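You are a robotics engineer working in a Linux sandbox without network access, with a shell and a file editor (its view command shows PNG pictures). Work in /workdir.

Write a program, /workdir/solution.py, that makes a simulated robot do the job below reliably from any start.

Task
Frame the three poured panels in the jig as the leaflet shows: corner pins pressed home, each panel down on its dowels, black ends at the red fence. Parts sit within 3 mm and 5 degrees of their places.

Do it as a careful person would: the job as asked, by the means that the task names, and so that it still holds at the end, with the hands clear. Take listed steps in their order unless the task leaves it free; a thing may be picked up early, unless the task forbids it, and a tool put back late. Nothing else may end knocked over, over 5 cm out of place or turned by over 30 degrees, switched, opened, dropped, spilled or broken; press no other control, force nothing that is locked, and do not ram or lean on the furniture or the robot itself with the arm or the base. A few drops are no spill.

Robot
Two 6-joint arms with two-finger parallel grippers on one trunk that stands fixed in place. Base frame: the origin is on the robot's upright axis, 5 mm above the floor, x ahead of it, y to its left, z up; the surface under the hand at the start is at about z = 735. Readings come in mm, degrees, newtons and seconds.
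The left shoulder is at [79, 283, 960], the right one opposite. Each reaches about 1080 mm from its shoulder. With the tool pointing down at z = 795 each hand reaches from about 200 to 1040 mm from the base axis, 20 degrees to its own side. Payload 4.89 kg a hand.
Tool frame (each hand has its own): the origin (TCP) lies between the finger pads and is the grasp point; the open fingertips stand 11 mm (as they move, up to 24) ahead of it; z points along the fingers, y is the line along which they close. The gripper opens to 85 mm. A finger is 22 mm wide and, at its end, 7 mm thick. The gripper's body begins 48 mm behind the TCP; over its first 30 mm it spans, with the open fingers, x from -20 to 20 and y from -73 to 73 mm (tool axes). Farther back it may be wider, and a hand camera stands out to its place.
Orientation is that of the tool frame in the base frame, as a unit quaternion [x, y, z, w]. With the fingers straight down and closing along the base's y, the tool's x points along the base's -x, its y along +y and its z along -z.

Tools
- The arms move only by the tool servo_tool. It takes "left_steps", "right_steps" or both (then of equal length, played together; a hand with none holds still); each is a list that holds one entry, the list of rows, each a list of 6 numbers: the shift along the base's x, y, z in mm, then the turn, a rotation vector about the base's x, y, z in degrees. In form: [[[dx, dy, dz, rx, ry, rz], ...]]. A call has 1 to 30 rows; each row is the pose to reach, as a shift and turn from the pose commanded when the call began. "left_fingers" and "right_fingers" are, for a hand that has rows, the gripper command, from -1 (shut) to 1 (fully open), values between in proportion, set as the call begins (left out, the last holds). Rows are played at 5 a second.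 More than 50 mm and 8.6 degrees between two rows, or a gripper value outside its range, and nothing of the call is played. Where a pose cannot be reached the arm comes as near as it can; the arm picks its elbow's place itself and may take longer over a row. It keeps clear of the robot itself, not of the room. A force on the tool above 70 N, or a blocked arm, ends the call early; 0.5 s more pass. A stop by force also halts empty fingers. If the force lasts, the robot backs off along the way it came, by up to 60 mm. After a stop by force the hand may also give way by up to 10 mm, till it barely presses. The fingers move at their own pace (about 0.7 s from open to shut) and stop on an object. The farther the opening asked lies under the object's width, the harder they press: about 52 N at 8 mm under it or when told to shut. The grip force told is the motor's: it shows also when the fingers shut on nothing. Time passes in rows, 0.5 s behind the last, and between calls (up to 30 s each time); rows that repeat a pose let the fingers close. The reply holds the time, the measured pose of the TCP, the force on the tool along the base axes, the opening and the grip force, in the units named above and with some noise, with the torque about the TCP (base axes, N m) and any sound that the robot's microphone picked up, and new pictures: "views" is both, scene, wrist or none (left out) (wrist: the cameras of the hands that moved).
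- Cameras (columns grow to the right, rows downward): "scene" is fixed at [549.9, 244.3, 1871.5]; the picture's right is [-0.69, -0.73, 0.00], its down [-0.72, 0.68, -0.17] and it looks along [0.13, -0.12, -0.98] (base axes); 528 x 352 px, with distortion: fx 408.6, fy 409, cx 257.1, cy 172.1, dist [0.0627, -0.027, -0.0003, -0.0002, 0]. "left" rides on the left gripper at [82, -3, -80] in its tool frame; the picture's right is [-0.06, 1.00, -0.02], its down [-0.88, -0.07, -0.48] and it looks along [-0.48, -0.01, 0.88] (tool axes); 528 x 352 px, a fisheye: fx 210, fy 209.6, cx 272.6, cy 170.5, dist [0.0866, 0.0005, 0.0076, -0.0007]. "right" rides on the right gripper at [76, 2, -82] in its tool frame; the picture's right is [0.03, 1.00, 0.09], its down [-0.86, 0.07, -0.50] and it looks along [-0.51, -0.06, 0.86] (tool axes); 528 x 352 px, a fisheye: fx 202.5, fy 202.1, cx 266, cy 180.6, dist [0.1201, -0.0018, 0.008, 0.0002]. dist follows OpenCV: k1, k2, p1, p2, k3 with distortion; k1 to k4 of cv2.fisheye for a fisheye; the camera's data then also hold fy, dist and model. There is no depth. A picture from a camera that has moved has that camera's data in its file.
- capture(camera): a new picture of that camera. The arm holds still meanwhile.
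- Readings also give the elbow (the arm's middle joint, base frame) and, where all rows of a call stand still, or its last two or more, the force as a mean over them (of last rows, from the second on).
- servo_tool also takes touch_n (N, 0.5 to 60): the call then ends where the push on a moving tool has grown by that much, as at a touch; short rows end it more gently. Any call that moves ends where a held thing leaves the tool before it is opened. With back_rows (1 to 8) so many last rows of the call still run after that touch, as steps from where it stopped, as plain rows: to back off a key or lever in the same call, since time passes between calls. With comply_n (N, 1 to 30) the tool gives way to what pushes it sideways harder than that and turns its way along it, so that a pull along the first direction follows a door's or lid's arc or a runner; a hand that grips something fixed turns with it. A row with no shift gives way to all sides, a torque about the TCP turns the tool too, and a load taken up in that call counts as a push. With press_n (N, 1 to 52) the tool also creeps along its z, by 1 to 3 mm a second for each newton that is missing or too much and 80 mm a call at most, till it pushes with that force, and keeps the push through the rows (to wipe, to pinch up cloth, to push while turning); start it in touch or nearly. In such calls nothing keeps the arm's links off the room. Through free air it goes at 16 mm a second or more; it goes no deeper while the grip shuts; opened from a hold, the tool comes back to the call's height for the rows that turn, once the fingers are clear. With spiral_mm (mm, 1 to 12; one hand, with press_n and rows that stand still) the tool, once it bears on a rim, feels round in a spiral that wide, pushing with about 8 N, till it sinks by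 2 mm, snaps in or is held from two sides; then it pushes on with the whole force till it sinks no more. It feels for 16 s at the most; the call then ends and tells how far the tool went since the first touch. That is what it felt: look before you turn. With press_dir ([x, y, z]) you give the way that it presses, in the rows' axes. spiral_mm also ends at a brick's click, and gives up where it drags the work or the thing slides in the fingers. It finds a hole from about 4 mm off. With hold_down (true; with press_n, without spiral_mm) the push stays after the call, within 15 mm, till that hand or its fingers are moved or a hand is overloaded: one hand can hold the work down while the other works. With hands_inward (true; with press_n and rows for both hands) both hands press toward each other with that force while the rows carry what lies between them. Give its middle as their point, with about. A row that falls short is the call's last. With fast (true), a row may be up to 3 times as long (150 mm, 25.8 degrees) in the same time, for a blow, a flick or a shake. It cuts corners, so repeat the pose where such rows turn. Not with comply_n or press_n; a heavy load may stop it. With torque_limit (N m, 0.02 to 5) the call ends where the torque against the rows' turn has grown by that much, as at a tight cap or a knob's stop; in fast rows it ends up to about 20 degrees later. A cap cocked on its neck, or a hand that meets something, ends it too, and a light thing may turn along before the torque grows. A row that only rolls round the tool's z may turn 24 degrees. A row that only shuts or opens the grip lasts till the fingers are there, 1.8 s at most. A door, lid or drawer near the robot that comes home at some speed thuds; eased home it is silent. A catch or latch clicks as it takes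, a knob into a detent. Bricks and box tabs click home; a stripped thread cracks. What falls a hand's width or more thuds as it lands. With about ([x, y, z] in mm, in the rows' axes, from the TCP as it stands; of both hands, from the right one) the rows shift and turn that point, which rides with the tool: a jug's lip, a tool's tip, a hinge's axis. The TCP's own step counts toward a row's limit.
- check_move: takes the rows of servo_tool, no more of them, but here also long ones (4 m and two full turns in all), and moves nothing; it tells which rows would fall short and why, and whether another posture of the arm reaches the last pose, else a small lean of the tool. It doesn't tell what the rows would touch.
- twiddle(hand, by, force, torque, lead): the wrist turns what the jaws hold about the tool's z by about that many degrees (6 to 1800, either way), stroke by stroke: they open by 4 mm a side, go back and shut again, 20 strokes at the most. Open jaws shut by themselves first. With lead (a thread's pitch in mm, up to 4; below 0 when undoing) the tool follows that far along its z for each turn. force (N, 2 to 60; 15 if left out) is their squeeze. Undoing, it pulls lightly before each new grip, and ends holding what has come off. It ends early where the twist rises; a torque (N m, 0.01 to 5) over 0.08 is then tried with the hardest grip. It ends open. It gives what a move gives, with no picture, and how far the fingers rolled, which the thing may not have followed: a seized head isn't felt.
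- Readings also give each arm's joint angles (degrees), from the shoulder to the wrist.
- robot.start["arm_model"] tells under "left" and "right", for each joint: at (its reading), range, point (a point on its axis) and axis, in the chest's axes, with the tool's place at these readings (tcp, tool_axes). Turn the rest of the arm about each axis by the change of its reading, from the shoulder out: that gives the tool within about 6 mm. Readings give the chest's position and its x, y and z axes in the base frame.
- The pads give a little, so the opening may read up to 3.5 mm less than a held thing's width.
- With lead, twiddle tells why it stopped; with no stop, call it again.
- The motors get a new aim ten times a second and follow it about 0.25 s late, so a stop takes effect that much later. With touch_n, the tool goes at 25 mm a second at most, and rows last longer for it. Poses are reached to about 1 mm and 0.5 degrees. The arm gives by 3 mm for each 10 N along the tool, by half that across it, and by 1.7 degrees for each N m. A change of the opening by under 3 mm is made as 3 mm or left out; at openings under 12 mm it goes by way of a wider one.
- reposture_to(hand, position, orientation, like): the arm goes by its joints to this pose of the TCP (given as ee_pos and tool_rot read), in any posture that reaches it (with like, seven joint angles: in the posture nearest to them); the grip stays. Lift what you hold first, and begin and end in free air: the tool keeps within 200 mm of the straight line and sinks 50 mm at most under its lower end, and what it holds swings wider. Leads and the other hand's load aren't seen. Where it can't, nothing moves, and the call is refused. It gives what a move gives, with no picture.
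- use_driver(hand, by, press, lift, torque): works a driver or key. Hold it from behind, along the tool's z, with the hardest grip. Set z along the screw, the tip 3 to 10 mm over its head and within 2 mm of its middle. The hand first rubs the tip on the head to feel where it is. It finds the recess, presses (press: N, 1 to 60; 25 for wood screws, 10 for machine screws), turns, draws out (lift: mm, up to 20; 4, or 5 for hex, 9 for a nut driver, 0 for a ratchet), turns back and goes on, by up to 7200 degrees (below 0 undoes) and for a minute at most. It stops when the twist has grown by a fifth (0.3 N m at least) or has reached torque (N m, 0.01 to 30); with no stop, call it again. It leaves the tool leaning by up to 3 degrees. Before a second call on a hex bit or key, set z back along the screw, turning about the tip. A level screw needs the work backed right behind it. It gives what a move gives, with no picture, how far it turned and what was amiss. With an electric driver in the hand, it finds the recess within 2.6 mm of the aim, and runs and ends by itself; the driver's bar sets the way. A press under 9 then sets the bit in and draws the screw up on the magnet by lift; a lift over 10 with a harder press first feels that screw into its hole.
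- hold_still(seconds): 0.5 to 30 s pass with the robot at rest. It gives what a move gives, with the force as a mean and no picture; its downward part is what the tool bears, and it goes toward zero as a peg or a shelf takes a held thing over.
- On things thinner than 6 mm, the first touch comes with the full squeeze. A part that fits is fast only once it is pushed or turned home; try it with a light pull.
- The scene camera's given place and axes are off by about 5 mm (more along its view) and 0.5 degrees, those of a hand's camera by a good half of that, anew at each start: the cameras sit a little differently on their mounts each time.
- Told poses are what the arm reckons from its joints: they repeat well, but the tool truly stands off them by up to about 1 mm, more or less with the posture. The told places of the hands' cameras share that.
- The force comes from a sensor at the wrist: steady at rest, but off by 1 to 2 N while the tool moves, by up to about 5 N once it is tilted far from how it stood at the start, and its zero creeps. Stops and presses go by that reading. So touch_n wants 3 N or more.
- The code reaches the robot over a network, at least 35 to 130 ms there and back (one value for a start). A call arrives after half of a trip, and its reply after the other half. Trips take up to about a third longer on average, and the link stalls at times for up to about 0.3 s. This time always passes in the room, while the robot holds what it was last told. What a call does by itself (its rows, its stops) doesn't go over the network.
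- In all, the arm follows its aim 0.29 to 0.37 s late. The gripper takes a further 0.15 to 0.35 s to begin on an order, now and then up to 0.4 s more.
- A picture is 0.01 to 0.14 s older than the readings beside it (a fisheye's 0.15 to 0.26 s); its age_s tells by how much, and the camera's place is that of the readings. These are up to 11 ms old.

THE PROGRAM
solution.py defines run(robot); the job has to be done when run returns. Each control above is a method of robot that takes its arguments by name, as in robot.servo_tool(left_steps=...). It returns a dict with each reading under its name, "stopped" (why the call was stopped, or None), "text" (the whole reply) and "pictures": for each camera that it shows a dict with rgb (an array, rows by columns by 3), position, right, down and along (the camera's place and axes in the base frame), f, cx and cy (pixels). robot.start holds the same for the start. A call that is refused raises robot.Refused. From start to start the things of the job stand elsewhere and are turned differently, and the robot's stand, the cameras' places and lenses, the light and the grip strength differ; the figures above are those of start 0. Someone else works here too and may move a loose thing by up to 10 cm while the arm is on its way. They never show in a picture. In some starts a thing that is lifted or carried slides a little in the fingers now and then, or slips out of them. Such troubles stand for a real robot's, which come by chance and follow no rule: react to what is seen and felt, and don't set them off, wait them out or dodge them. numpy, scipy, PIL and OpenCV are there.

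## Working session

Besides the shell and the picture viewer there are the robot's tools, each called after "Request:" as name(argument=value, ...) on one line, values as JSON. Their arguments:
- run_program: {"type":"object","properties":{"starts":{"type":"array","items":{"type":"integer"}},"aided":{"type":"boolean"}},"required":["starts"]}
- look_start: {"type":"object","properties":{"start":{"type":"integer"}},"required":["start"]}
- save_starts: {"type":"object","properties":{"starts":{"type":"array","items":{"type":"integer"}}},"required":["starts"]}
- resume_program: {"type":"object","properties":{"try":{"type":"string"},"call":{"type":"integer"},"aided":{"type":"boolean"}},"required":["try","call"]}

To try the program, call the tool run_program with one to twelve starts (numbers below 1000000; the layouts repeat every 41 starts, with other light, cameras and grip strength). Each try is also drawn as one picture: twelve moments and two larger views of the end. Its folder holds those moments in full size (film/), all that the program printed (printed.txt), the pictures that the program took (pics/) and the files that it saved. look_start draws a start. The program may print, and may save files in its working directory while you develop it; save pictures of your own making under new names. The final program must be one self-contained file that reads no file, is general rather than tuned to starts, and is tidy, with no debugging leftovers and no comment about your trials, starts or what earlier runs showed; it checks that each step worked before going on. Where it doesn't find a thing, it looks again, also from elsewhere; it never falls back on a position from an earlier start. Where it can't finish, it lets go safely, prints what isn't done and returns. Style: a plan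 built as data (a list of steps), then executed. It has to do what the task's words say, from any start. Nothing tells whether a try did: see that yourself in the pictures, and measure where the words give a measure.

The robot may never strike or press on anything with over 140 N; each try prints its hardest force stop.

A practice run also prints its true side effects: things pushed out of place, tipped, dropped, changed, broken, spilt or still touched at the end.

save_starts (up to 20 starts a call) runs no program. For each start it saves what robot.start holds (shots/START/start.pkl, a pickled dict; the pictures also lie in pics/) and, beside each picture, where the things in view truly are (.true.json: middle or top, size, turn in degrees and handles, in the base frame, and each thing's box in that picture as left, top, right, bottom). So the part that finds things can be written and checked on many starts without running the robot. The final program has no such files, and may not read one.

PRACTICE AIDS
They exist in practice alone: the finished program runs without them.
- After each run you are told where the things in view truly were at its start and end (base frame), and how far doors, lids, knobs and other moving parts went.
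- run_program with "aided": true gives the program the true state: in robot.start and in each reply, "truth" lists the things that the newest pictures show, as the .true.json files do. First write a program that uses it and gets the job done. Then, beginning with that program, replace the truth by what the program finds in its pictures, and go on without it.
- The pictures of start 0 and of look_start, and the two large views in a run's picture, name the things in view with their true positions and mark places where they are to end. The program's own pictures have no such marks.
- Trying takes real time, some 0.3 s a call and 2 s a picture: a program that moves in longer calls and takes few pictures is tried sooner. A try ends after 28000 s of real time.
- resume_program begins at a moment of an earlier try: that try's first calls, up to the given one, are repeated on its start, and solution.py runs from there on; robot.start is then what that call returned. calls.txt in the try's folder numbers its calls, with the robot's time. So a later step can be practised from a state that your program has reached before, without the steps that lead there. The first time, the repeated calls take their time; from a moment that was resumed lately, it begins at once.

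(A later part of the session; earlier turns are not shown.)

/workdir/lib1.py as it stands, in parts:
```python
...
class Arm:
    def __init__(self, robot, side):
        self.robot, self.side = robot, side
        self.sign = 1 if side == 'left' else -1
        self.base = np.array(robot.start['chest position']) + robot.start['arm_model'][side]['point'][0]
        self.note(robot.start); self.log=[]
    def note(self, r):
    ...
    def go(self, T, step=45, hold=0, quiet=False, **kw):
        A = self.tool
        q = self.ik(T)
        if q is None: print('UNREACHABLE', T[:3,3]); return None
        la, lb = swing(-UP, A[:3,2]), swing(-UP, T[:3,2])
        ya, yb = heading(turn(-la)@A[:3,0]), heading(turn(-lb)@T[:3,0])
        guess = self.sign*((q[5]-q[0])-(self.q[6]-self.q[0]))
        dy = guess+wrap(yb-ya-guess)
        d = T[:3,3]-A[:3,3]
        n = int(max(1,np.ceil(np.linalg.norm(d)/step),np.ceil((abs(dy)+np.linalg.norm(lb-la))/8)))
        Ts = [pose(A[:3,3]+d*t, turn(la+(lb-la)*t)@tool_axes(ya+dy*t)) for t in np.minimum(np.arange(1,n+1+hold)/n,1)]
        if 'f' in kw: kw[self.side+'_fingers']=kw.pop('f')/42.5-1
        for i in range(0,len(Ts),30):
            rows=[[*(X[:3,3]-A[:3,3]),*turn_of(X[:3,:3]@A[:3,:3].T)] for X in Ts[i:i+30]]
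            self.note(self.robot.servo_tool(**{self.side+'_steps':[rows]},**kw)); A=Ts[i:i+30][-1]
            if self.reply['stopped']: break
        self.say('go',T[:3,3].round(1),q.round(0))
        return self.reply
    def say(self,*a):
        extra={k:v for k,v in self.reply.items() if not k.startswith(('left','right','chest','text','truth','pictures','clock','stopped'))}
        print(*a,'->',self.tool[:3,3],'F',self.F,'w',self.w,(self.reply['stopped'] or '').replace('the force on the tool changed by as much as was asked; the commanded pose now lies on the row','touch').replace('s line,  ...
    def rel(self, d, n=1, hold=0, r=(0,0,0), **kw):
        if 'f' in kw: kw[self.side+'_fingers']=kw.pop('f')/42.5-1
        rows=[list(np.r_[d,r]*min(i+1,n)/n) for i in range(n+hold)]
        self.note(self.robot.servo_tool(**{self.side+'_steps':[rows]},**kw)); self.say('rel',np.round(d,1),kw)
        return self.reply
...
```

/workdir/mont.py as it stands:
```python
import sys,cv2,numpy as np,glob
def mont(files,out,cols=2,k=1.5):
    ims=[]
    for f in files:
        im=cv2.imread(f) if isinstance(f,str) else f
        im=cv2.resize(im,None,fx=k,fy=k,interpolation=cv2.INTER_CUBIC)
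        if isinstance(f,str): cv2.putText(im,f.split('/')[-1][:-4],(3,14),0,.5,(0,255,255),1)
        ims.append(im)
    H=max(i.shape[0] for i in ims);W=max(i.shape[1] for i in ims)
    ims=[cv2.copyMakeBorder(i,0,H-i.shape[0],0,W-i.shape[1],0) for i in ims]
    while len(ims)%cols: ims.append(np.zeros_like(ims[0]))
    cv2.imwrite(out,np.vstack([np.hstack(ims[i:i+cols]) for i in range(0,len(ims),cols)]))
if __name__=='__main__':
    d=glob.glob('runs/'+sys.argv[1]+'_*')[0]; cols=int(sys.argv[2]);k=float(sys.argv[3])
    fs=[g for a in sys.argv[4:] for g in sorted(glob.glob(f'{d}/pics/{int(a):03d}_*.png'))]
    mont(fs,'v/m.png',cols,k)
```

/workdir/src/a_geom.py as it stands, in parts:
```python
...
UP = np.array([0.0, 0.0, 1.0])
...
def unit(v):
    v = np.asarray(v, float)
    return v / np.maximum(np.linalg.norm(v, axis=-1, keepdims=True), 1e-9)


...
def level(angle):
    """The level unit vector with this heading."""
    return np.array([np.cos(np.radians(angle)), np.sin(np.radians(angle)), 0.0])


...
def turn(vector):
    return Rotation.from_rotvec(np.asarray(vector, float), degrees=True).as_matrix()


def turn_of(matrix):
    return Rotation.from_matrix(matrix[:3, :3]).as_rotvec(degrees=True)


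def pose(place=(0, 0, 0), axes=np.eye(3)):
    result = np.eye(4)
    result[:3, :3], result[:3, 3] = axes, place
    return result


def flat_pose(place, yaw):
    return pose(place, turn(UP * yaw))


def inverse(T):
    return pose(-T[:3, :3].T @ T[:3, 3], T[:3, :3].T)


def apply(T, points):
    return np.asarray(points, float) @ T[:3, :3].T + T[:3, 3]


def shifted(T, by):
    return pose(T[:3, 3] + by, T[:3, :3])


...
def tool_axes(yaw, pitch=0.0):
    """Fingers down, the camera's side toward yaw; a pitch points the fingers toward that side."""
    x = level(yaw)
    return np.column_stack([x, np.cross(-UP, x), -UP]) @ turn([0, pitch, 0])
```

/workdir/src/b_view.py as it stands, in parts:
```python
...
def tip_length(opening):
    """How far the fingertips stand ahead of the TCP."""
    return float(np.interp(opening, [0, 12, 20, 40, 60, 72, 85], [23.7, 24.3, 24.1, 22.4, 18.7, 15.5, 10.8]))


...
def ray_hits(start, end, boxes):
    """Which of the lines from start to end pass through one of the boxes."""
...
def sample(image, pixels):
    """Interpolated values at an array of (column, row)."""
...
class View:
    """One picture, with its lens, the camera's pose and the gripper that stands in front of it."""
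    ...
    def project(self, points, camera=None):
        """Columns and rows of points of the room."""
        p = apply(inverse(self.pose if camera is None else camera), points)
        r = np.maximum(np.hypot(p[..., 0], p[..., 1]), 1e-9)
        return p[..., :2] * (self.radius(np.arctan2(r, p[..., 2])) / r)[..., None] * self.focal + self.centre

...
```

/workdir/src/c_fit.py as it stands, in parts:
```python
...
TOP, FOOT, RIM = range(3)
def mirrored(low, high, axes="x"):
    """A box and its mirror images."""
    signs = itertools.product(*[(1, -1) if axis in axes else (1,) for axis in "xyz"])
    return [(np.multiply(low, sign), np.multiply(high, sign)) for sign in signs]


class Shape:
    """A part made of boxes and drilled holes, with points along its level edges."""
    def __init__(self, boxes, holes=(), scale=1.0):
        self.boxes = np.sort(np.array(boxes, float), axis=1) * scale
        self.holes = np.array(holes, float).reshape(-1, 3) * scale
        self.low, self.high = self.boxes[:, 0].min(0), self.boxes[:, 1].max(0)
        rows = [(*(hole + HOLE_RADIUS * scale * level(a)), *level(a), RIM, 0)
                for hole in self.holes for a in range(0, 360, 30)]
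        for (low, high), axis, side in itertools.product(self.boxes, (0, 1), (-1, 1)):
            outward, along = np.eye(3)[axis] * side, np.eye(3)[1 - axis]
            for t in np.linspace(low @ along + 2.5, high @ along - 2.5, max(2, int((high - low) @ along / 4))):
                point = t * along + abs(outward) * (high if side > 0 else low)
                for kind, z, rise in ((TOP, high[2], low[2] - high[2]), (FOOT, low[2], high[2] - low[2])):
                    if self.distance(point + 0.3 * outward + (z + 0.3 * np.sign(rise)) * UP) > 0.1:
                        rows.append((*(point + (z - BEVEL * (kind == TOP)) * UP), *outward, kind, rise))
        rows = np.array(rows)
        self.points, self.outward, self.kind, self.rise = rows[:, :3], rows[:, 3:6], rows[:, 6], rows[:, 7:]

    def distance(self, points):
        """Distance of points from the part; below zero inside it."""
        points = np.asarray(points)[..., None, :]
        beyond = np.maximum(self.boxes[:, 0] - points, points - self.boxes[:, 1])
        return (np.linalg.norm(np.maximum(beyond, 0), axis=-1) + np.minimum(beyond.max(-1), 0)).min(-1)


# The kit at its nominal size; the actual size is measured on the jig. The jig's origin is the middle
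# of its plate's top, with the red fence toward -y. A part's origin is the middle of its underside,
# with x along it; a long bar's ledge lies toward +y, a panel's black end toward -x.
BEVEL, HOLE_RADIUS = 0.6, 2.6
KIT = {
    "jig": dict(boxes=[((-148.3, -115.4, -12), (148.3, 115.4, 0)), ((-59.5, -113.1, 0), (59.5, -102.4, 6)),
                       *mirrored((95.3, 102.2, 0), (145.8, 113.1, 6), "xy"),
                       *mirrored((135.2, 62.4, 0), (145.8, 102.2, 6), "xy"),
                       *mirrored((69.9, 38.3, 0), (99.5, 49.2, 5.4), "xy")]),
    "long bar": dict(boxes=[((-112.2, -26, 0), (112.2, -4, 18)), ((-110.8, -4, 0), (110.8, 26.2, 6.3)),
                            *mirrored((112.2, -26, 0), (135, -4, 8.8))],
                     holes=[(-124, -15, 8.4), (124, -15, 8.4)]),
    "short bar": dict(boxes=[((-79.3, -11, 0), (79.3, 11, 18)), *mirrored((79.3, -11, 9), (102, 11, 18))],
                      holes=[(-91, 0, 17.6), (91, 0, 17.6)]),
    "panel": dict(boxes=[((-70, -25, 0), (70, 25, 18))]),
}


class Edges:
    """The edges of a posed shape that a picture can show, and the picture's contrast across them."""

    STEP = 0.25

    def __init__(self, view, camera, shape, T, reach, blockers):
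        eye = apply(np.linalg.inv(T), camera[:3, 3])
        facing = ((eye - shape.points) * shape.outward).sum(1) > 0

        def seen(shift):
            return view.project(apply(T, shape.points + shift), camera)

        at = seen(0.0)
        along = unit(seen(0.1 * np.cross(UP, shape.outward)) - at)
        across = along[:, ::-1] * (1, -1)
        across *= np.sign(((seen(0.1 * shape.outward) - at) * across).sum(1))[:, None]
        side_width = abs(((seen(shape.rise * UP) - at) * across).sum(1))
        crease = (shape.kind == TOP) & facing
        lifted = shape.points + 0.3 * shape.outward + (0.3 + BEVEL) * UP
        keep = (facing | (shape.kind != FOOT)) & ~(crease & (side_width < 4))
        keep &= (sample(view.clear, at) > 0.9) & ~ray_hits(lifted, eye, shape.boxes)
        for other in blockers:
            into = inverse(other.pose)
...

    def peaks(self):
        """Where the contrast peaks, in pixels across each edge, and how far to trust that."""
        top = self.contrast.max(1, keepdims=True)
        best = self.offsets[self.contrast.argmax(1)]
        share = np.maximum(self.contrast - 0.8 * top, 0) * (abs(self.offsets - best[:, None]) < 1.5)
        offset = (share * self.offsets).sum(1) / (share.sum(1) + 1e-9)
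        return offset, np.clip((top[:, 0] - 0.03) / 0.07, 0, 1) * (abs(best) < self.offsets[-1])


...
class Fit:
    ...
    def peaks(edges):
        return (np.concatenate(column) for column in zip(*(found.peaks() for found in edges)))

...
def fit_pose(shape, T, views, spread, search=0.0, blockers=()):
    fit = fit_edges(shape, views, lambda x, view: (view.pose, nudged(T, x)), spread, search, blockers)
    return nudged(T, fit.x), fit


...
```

View /workdir/v/m.png

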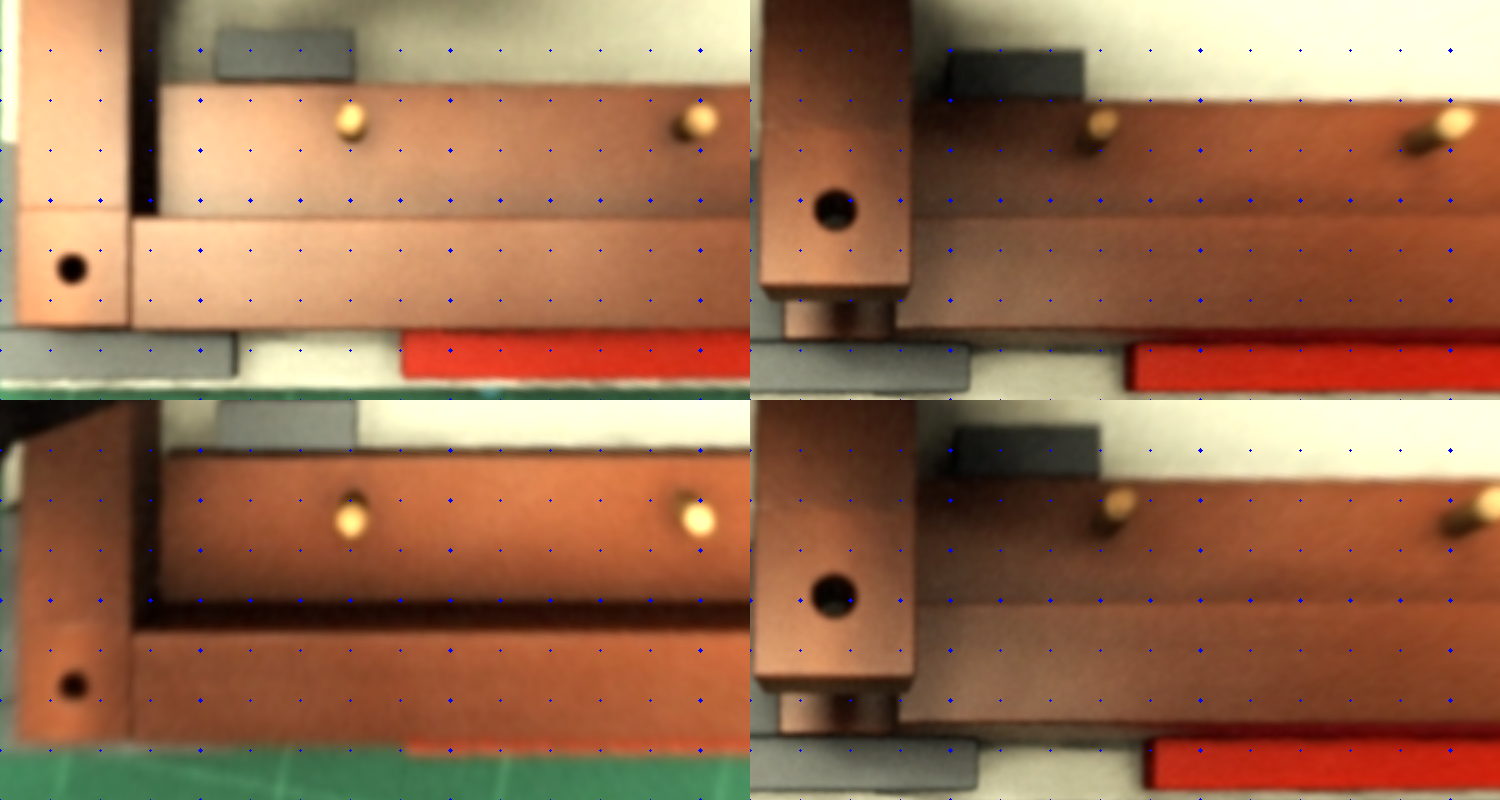

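```bash
cd /workdir; cat > t6.py <<'E'
exec(''.join(open('src/'+f).read() for f in['a_geom.py','b_view.py']))
import pickle
from mont import mont
R=pickle.load(open('runs/006_start0/right.pkl','rb'))
ims=[]
for i,c in[(0,(537,-92,747.3)),(1,(478,9,741.3)),(3,(478,9,741.3)),(2,(431,-200,747.3))]:
    v=View(R[i]['pic']);c=np.array(c);z=unit(c-v.eye);x=unit(np.cross(v.pose[:3,1],z));y=np.cross(z,x)
    g=np.arange(-20,20,.11)*.97
    im=sample(R[i]['pic']['rgb'],v.project(c+g[None,:,None]*x+g[:,None,None]*y))[:,:,::-1].copy()
    for a in range(0,40,5):
        for b in range(0,40,5): cv2.circle(im,(int(a/.11),int(b/.11)),1,(255,0,0),-1)
    ims.append(im)
mont(ims,'v/m.png',4,1)
E
python3 t6.py
```

```text
(no output)
```

View /workdir/v/m.png

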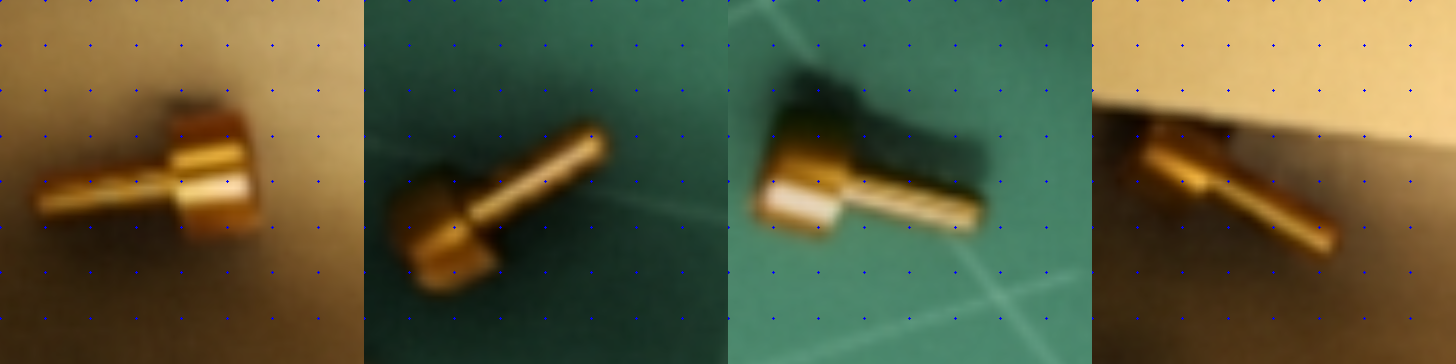

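```bash
cd /workdir; python3 - <<'E'
s=open('src/c_fit.py').read()
a=s.index('# The kit at its nominal');b=s.index('    def peaks(self):')
new='''# The kit at its nominal size; the actual size is measured on the jig. The jig's origin is the middle
# of its plate's top, with the red fence toward -y. A part's origin is the middle of its underside,
# with x along it; a long bar's ledge lies toward +y, a panel's black end toward -x.
BEVEL, HOLE_RADIUS = 0.5, 2.9
KIT = {
    "jig": dict(boxes=[((-149, -116, -13), (149, 116, 0)), ((-60, -113.8, 0), (60, -102.8, 6)),
                       *mirrored((96, 102.8, 0), (146.7, 113.8, 6), "xy"),
                       *mirrored((136, 62.8, 0), (146.7, 102.8, 6), "xy"),
                       *mirrored((70.3, 38.5, 0), (100.3, 49.6, 5.8), "xy")]),
    "long bar": dict(boxes=[((-112.3, -26, 0), (112.3, -4.2, 18)), ((-111, -4.2, 0), (111, 26.3, 7)),
                            *mirrored((112.3, -26, 0), (135, -4.2, 9))],
                     holes=[(-124, -15, 8.5), (124, -15, 8.5)]),
    "short bar": dict(boxes=[((-79.5, -10.9, 0), (79.5, 10.9, 18)), *mirrored((79.5, -10.9, 9), (102, 10.9, 18))],
                      holes=[(-91, 0, 17.5), (91, 0, 17.5)]),
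    "panel": dict(boxes=[((-70, -25, 0), (70, 25, 18))]),
}


class PinShape:
    """A corner pin: its origin is the middle of its head, and x runs toward its tip."""

    def __init__(self, scale):
        self.half_head, self.radius, self.tip, self.shank = np.array([4.5, 6.5, 19.5, 2.7]) * scale
        self.low = np.array([-self.half_head, -self.radius, -self.radius])
        self.high = np.array([self.tip, self.radius, self.radius])
        self.boxes = np.array([[self.low, -self.low],
                               [(0, -self.shank, -self.shank), (self.tip, self.shank, self.shank)]])

    def distance(self, points):
        x, r = points[..., 0], np.hypot(points[..., 1], points[..., 2])
        return np.minimum(np.maximum(abs(x) - self.half_head, r - self.radius),
                          np.maximum(np.maximum(x - self.tip, -x), r - self.shank))

    def outline(self, eye, pixel):
        """As Shape.outline: the pin's silhouette against the lighter ground."""
        axis, sight = np.eye(3)[0], unit(eye)
        side = unit(np.cross(axis, sight))
        rows = [(x * axis + sign * r * side, sign * side, axis) for sign in (-1, 1)
                for r, stretch in ((self.radius, np.linspace(-0.7, 0.7, 6) * self.half_head),
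                                   (self.shank, np.linspace(0.4, 0.9, 10) * self.tip)) for x in stretch]
        for x, r, end in ((-self.half_head, self.radius, -1), (self.half_head, self.radius, 1),
                          (self.tip, self.shank - 0.5, 1)):
            for angle in np.arange(0, 2 * np.pi, 1 / r):
                radial = np.array([0, np.cos(angle), np.sin(angle)])
                if (radial @ sight) * end * (eye[0] - x) < 0 and abs(radial @ side) < 0.85:
                    rows.append((x * axis + r * radial, unit(radial + end * axis), np.cross(axis, radial)))
        points, outward, along = (np.array(column) for column in zip(*rows))
        beside = (points + 1.5 * outward)[:, None] + np.arange(-20, 20, 1.5)[:, None] * unit(eye - points)[:, None]
        keep = self.distance(beside).min(1) > 0.3
        return points[keep], outward[keep], along[keep], np.ones(keep.sum())


class Edges:
    """The edges of a posed shape that a picture can show, and the picture's contrast across them."""

    STEP = 0.25

    def __init__(self, view, camera, shape, T, reach, blockers):
        eye = camera[:3, 3]
        points, outward, along, rising = shape.outline(apply(np.linalg.inv(T), eye), 1 / view.focal[0])
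        keep = sample(view.clear, view.project(apply(T, points), camera)) > 0.9
        for other in blockers:
            into = inverse(other.pose)
            beside = apply(into @ T, points + 1.5 * outward + BEVEL * UP * np.where(rising > 0, 4, -1)[:, None])
            keep &= ~ray_hits(beside, apply(into, eye), other.shape.boxes)
        self.points, rising = points[keep], rising[keep, None]

        def seen(shift):
            return view.project(apply(T, self.points + shift), camera)

        self.at = seen(0.0)
        along = unit(seen(0.1 * along[keep]) - self.at)
        self.across = along[:, ::-1] * (1, -1)
        self.across *= np.sign(((seen(0.1 * outward[keep]) - self.at) * self.across).sum(1))[:, None]
        self.offsets = np.arange(-reach, reach + 0.01, self.STEP)
        across, along = self.across[:, None], along[:, None]
        line = self.at[:, None] + self.offsets[:, None] * across
        image = view.light[..., 2:].copy() if isinstance(shape, PinShape) else view.light   # brass is dark in blue
        outer, inner = (sum(sample(image, line + side * across + k * along) for k in (-1, 0, 1)) / 3
                        for side in (0.7, -0.7))
        step = outer - inner
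        contrast = np.where(rising == 0, np.sqrt((step ** 2).mean(-1)), rising * step.mean(-1))
        self.contrast = contrast / (2 * outer.mean((1, 2))[:, None] + 14)

'''
s=s[:a]+new+s[b:]
s=s.replace('''np.minimum(beyond.max(-1), 0)).min(-1)
''','''np.minimum(beyond.max(-1), 0)).min(-1)

    def outline(self, eye, pixel):
        """Edge points in sight of the eye, the ways outward and along, and how brightness changes outward.

        Light comes from above, so sides and holes are darker than tops and than the ground."""
        sight = eye - self.points
        facing = (sight * self.outward).sum(1)
        narrow = abs(self.rise) * facing / (sight ** 2).sum(1) < 4 * pixel
        keep = np.where(facing > 0, ~((self.kind == TOP) & narrow), self.kind != FOOT)
        keep &= ~ray_hits(self.points + 0.3 * self.outward + (0.3 + BEVEL) * UP, eye, self.boxes)
        rising = np.where(self.kind == TOP, -1.0 * (facing > 0), 1.0)
        return self.points[keep], self.outward[keep], np.cross(UP, self.outward[keep]), rising[keep]
''').replace("rows[:, 6], rows[:, 7:]","rows[:, 6], rows[:, 7]")
open('src/c_fit.py','w').write(s)
s=open('lib1.py').read()
s=s.replace("        A = self.tool\n","        A = self.tool if self.cmd is None else self.cmd\n").replace("self.log=[]","self.log=[];self.cmd=None")
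s=s.replace("        self.say('go',T[:3,3].round(1),q.round(0))","        self.cmd=None if self.reply['stopped'] else T\n        if not quiet: self.say('go err',(self.tool[:3,3]-T[:3,3]).round(1),turn_of(self.tool[:3,:3]@T[:3,:3].T).round(2))")
s=s.replace("        rows=[list(np.r_[d,r]","        self.cmd=None\n        rows=[list(np.r_[d,r]")
open('lib1.py','w').write(s)
E
cat > ex4.py <<'E'
@dataclass
class Part:
    shape:object
    pose:object
np.set_printoptions(precision=2,suppress=True,linewidth=200)
def desc(T): return np.r_[T[:3,3],turn_of(T)]
def run(robot):
    L=Arm(robot,'left')
    ME=pose([2.2,-.14,1.8],turn([-.31,-.24,-.28]));s=.9645
    S={k:Shape(**v,scale=s) for k,v in KIT.items()};PS=PinShape(s)
    def cap(): return View(L.cap()['pictures']['left'],L.tool,L.w,ME)
    def look(c,dist,yaw,pitch=0,back=45,**kw):
        X=tool_axes(yaw,pitch)
        L.go(pose(np.array([c[0],c[1],745.])-X[:,2]*dist-X[:,0]*back,X),hold=2,quiet=True,**kw); return cap()
    J=flat_pose([729,90,746],-117)
    P=[Part(S['jig'],J)]+[Part(S[k],J@flat_pose(np.array(p)*s,y)) for k,p,y in[('long bar',(0,76,0),180),('long bar',(0,-76,0),0),('short bar',(124,0,1),-90),('short bar',(-124,0,0),-90)]]
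    def refit(V):
        for p in P:
            p.pose,f=fit_pose(p.shape,p.pose,V,[3,3,1,2,.01,.01 if p is P[0] else 1],2,[q for q in P if q is not p]); print('  ',desc(inverse(P[0].pose)@p.pose if p is not P[0] else p.pose),round(f.support,2))
        return P[0].pose
    T=pose([700,60,830],tool_axes(152))
    for d in[(0,0,0),(0,0,0),(.5,0,0),(1,0,0),(1,.5,0),(1,1,0),(1,2,0),(1,1,0),(0,0,0)]:
        print(d,end='');L.go(shifted(T,d))
    L.go(shifted(T,(0,0,-10)),step=2);L.go(shifted(T,(0,0,-10)),hold=10)
    L.go(pose(apply(J,(124*s,0,55)),tool_axes(152)),f=0,hold=2,quiet=True)
    L.rel([0,0,-20],10,touch_n=5);L.rel([0,0,0],8,press_n=40);L.rel([0,0,30],3)
    J=refit([look((729,86),130,152,10,25)])
    # stage a pin
    v=look((478,9),60,185,0,35,f=30)
    Tp,f=fit_pose(PS,flat_pose(np.array([478,9,741.3])-7.3*level(185),185),[v],[3,3,10,.3,.1,1],3);print('PIN',desc(Tp),f)
    G=pose([0,0,24.3-5],tool_axes(0))
    L.go(shifted(Tp@G,UP*20),quiet=True);L.go(shifted(Tp@G,-UP*4),step=3,touch_n=3);L.rel([0,0,1.5]);L.rel([0,0,0],f=0)
    L.rel([0,0,70],3)
    Ts=J@flat_pose([0,0,6.3],180)
    L.go(shifted(Ts@G,UP*50),quiet=True);L.go(shifted(Ts@G,UP*5),quiet=True);L.go(shifted(Ts@G,-UP*4),step=1.5,touch_n=3)
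    L.rel([0,0,0],f=24);L.rel([0,0,25],2)
    PI=55;c,sn=np.cos(np.radians(PI)),np.sin(np.radians(PI))
    X=tool_axes(0,PI); G=pose(np.array([-3.5,0,-6.3+.6])-X@[-11,0,24.3],X)
    L.go(shifted(Ts@G,UP*14+Ts[:3,0]*-22),hold=2,quiet=True);v=cap()
    Ts,f=fit_pose(PS,Ts,[v],[3,3,10,.1,.1,.1],3);print('PIN',desc(Ts),f)
    L.go(shifted(Ts@G,UP*14),quiet=True);L.go(shifted(Ts@G,-UP*4),step=1.5,touch_n=3);print('touch',desc(inverse(Ts)@L.tool@inverse(G)))
    L.rel([0,0,.8]);L.rel([0,0,0],f=0);G=inverse(Ts)@L.tool
    L.rel([0,0,40],3,hold=2);v=cap();Th,f=fit_pose(PS,L.tool@inverse(G),[v],[2,.5,2,.3,.1,2],2);print('HAND',f)
    hole=apply(P[4].pose,S['short bar'].holes[1])
    Tg=pose(hole+UP*(PS.tip+.5),turn(UP*(-117+180+45))@turn([0,90,0]))
    L.go(shifted(Tg@G,UP*30),quiet=True);L.go(shifted(Tg@G,UP*4),hold=2);v=cap();Th,f=fit_pose(PS,L.tool@inverse(G),[v],[2,.5,2,.3,.1,2],2);print('HAND',f)
    L.go(shifted(Tg@G,-UP*8),step=1,touch_n=4);print('depth',desc(inverse(Tg)@L.tool@inverse(G)));cap()
    if (L.tool@inverse(G))[2,3]>Tg[2,3]-3:
        L.rel([0,0,0],3,press_n=10,press_dir=[0,0,-1],spiral_mm=3);print('depth',desc(inverse(Tg)@L.tool@inverse(G)));cap()
    L.rel([0,0,0],f=24);cap();L.rel([0,0,40],3)
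    L.go(pose(hole+UP*55-level(152)*40,tool_axes(152)),f=0,hold=2,quiet=True);cap()
    L.go(pose(hole+UP*55,tool_axes(152)),quiet=True)
    L.rel([0,0,-30],15,touch_n=4);print('head top',L.tool[2,3]-23.7-hole[2])
    for n in(15,30,52):
        L.rel([0,0,0],8,press_n=n);print('head top',L.tool[2,3]-23.7-hole[2])
    L.rel([0,0,60],3);look(hole,60,152,-20,30)
    J=refit([look((729,86),130,152,10,25)])
    # a panel
    sh=S['panel'];T=flat_pose([624,-151,741],-23)
    G=pose([0,0,18*s-11+tip_length(48)],tool_axes(180))
    V=[look(T[:3,3],100,157,0,25,f=68),look(T[:3,3],60,157,0,0)]
    T,f=fit_pose(sh,T,V,[5,5,3,3,.1,.1],4);print('PANEL',desc(T),f)
    L.go(T@G,step=5,touch_n=6);L.rel([0,0,0],f=0);G=inverse(T)@L.tool;L.rel([0,0,60],3)
    goal=J@flat_pose([70*s,0,7*s],90)
    L.go(shifted(goal@G,UP*40),quiet=True);L.go(shifted(goal@G,UP*14),hold=2);v=cap()
    Th,f=fit_pose(sh,L.tool@inverse(G),[v],[1,1,1,.3,.1,.3],2);print('HAND',f);G=inverse(Th)@L.tool
    L.go(shifted(goal@G,UP*10));L.go(shifted(goal@G,-UP*3),step=1,touch_n=4);print('SEAT',desc(inverse(goal)@L.tool@inverse(G)))
    for n in(15,40):
        L.rel([0,0,0],8,press_n=n);print('SEAT',desc(inverse(goal)@L.tool@inverse(G)))
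    L.rel([0,0,16],4);L.rel([0,0,0],f=58);L.rel([0,0,50],3,hold=2);cap()
E
cat src/a_geom.py src/b_view.py src/c_fit.py lib1.py ex4.py > solution.py; sed -i "s/self.base = .*/self.base=np.array([60,420.,960])/" solution.py
```

```text
(no output)
```

Request:
resume_program(try="007_start0", call=130, aided=true)

```text
start 0: the program ran to its end; ended at 326 s after 75 calls; force stops 1, the hardest at 92 N; side effects: none; picture: runs/008_start0/film.png
truly, at the start (base frame, mm): framing jig middle [729.0, 86.0, 744.0], turned -118.0 degrees; long frame bar middle [951.0, 317.0, 750.0], turned 136.0 degrees; short frame bar middle [1000.0, 442.0, 750.0], turned -35.0 degrees; long frame bar middle [896.0, 268.0, 750.0], turned 138.0 degrees; short frame bar middle [993.0, 371.0, 750.0], turned 135.0 degrees; teal poured panel middle [494.0, -275.0, 749.0], turned -124.0 degrees; pink poured panel middle [549.0, -221.0, 749.0], turned -129.0 degrees; purple poured panel middle [624.0, -151.0, 749.0], turned -113.0 degrees; corner pin middle [537.0, -92.0, 747.0], turned -107.0 degrees; corner pin middle [478.0, 9.0, 741.0], turned 95.0 degrees; corner pin middle [431.0, -200.0, 747.0], turned 32.0 degrees; corner pin middle [362.0, -130.0, 741.0], turned -78.0 degrees; panel board middle [542.0, -201.0, 747.0], turned -124.0 degrees; frame bar board middle [962.0, 338.0, 738.0], turned -129.0 degrees; yellow towel middle [765.0, -400.0, 759.0], its own corners [[713.0, -309.0, 757.0], [697.0, -426.0, 736.0], [852.0, -449.0, 736.0], [759.0, -310.0, 736.0]], 19% lying open
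truly, at the end (base frame, mm): framing jig middle [731.0, 87.0, 744.0], turned -117.0 degrees; long frame bar middle [666.0, 121.0, 755.0], turned -117.0 degrees; short frame bar middle [786.0, 194.0, 755.0], turned -27.0 degrees; long frame bar middle [797.0, 54.0, 755.0], turned 63.0 degrees; short frame bar middle [677.0, -19.0, 755.0], turned 153.0 degrees; teal poured panel middle [494.0, -275.0, 749.0], turned -124.0 degrees; pink poured panel middle [549.0, -221.0, 749.0], turned -129.0 degrees; purple poured panel middle [701.0, 27.0, 762.0], turned -118.0 degrees; corner pin middle [535.0, -92.0, 747.0], turned 163.0 degrees; corner pin middle [740.0, 94.0, 752.0], turned -47.0 degrees; corner pin middle [431.0, -200.0, 747.0], turned 121.0 degrees; corner pin middle [362.0, -130.0, 741.0], turned -78.0 degrees; panel board middle [542.0, -201.0, 747.0], turned -124.0 degrees; framing leaflet middle [979.0, -147.0, 868.0], turned -127.0 degrees; frame bar board middle [962.0, 338.0, 738.0], turned -129.0 degrees; yellow towel middle [765.0, -400.0, 759.0], its own corners [[713.0, -309.0, 757.0], [697.0, -426.0, 736.0], [852.0, -449.0, 736.0], [759.0, -310.0, 736.0]], 19% lying open
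34.4 790.1] F [0.0, 0.2, 0.5] w 0.0  285.4 
head top 1.5602298793282898
rel [0 0 0] {'press_n': 15} -> [707.5 234.5 787.1] F [-3.3, 0.9, 14.3] w 0.0  287.8 
head top -1.4397701206717102
rel [0 0 0] {'press_n': 30} -> [707.7 234.5 787. ] F [-7.9, 1.7, 29.5] w 0.0  290.1 
head top -1.539770120671733
rel [0 0 0] {'press_n': 52} -> [708.4 234.5 786.5] F [-11.6, 1.3, 50.5] w 0.0  292.5 
head top -2.039770120671733
rel [ 0  0 60] {} -> [707.3 235.  823.2] F [-0.3, 0.2, -0.4] w 0.0  294.8 
   [ 731.49   88.87  745.88    0.     -0.   -117.41] 0.88
   [  -0.82   73.22    1.6    -0.72   -0.   -179.91] 0.73
   [ -0.28 -74.29  -0.13  -0.     0.2   -0.08] 0.96
   [120.09  -0.46   3.91   0.89   0.89 -90.91] 0.93
   [-118.16    0.61    4.07    0.2     0.2   -89.9 ] 0.88
PANEL [ 624.67 -150.3   740.7     0.     -0.01  -22.3 ] Fit(x=array([ 0.34,  0.9 ,  0.7 , -0.3 ,  0.  , -0.01]), support=np.float64(0.8338934390674179), count=180)
go err [ 0.2 -0.4  0.1] [ 0.07 -0.24  0.04] -> [ 624.9 -150.7  768.1] F [0.1, 0.4, 0.2] w 67.9  307.0 
rel [0 0 0] {'left_fingers': -1.0} -> [ 624.8 -150.7  768.3] F [-0.1, 0.2, 0.3] w 48.4  309.3 
rel [ 0  0 60] {} -> [ 624.4 -150.6  828.5] F [0.1, 0.3, -1.1] w 48.4  310.7 
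go err [ 0.5 -0.5 -0.4] [-0.16 -0.2  -0.04] -> [701.   28.  793.8] F [-0.1, 0.1, -0.3] w 48.4  313.9 
HAND Fit(x=array([-0.02,  0.28, -0.12, -0.2 , -0.  ,  0.04]), support=np.float64(0.5921113785748514), count=51)
go err [ 0.2 -0.2 -0.2] [-0.11 -0.05 -0.16] -> [700.6  28.1 790.2] F [0.0, 0.0, 0.0] w 48.4  315.0 
go err [ 0.7 -0.1 11. ] [ 0.08  0.25 -0.16] -> [701.1  28.2 788.4] F [0.1, -0.3, 0.6] w 48.4 stopped in row 6 (left hand): touch' 316.9 
SEAT [ 0.54  0.24  7.98 -0.04  0.26 -0.16]
rel [0 0 0] {'press_n': 15} -> [701.2  28.2 788.2] F [-3.2, 1.4, 15.5] w 48.4  319.3 
SEAT [ 0.59  0.22  7.78 -0.18  0.35 -0.16]
rel [0 0 0] {'press_n': 40} -> [701.2  28.1 787.9] F [-9.6, 4.7, 38.8] w 48.4  321.7 
SEAT [ 0.85  0.18  7.48 -0.07 -0.1  -0.16]
rel [ 0  0 16] {} -> [701.5  27.6 780.5] F [-0.3, 0.1, 1.6] w 48.4 stopped in row 1 (left hand): the force on the tool passed its limit at 92 N (the readings are from after the stop); the commanded pose is now the measured one 322.5 {'stops so far': '1, the hardest at 92 N'}
rel [0 0 0] {'left_fingers': 0.3647058823529412} -> [701.5  27.6 779.7] F [-0.3, 0.3, 0.5] w 58.5  323.7 {'stops so far': '1, the hardest at 92 N'}
rel [ 0  0 50] {} -> [701.5  27.7 830.1] F [-0.1, 0.2, -0.6] w 58.5  325.5 {'stops so far': '1, the hardest at 92 N'}
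```

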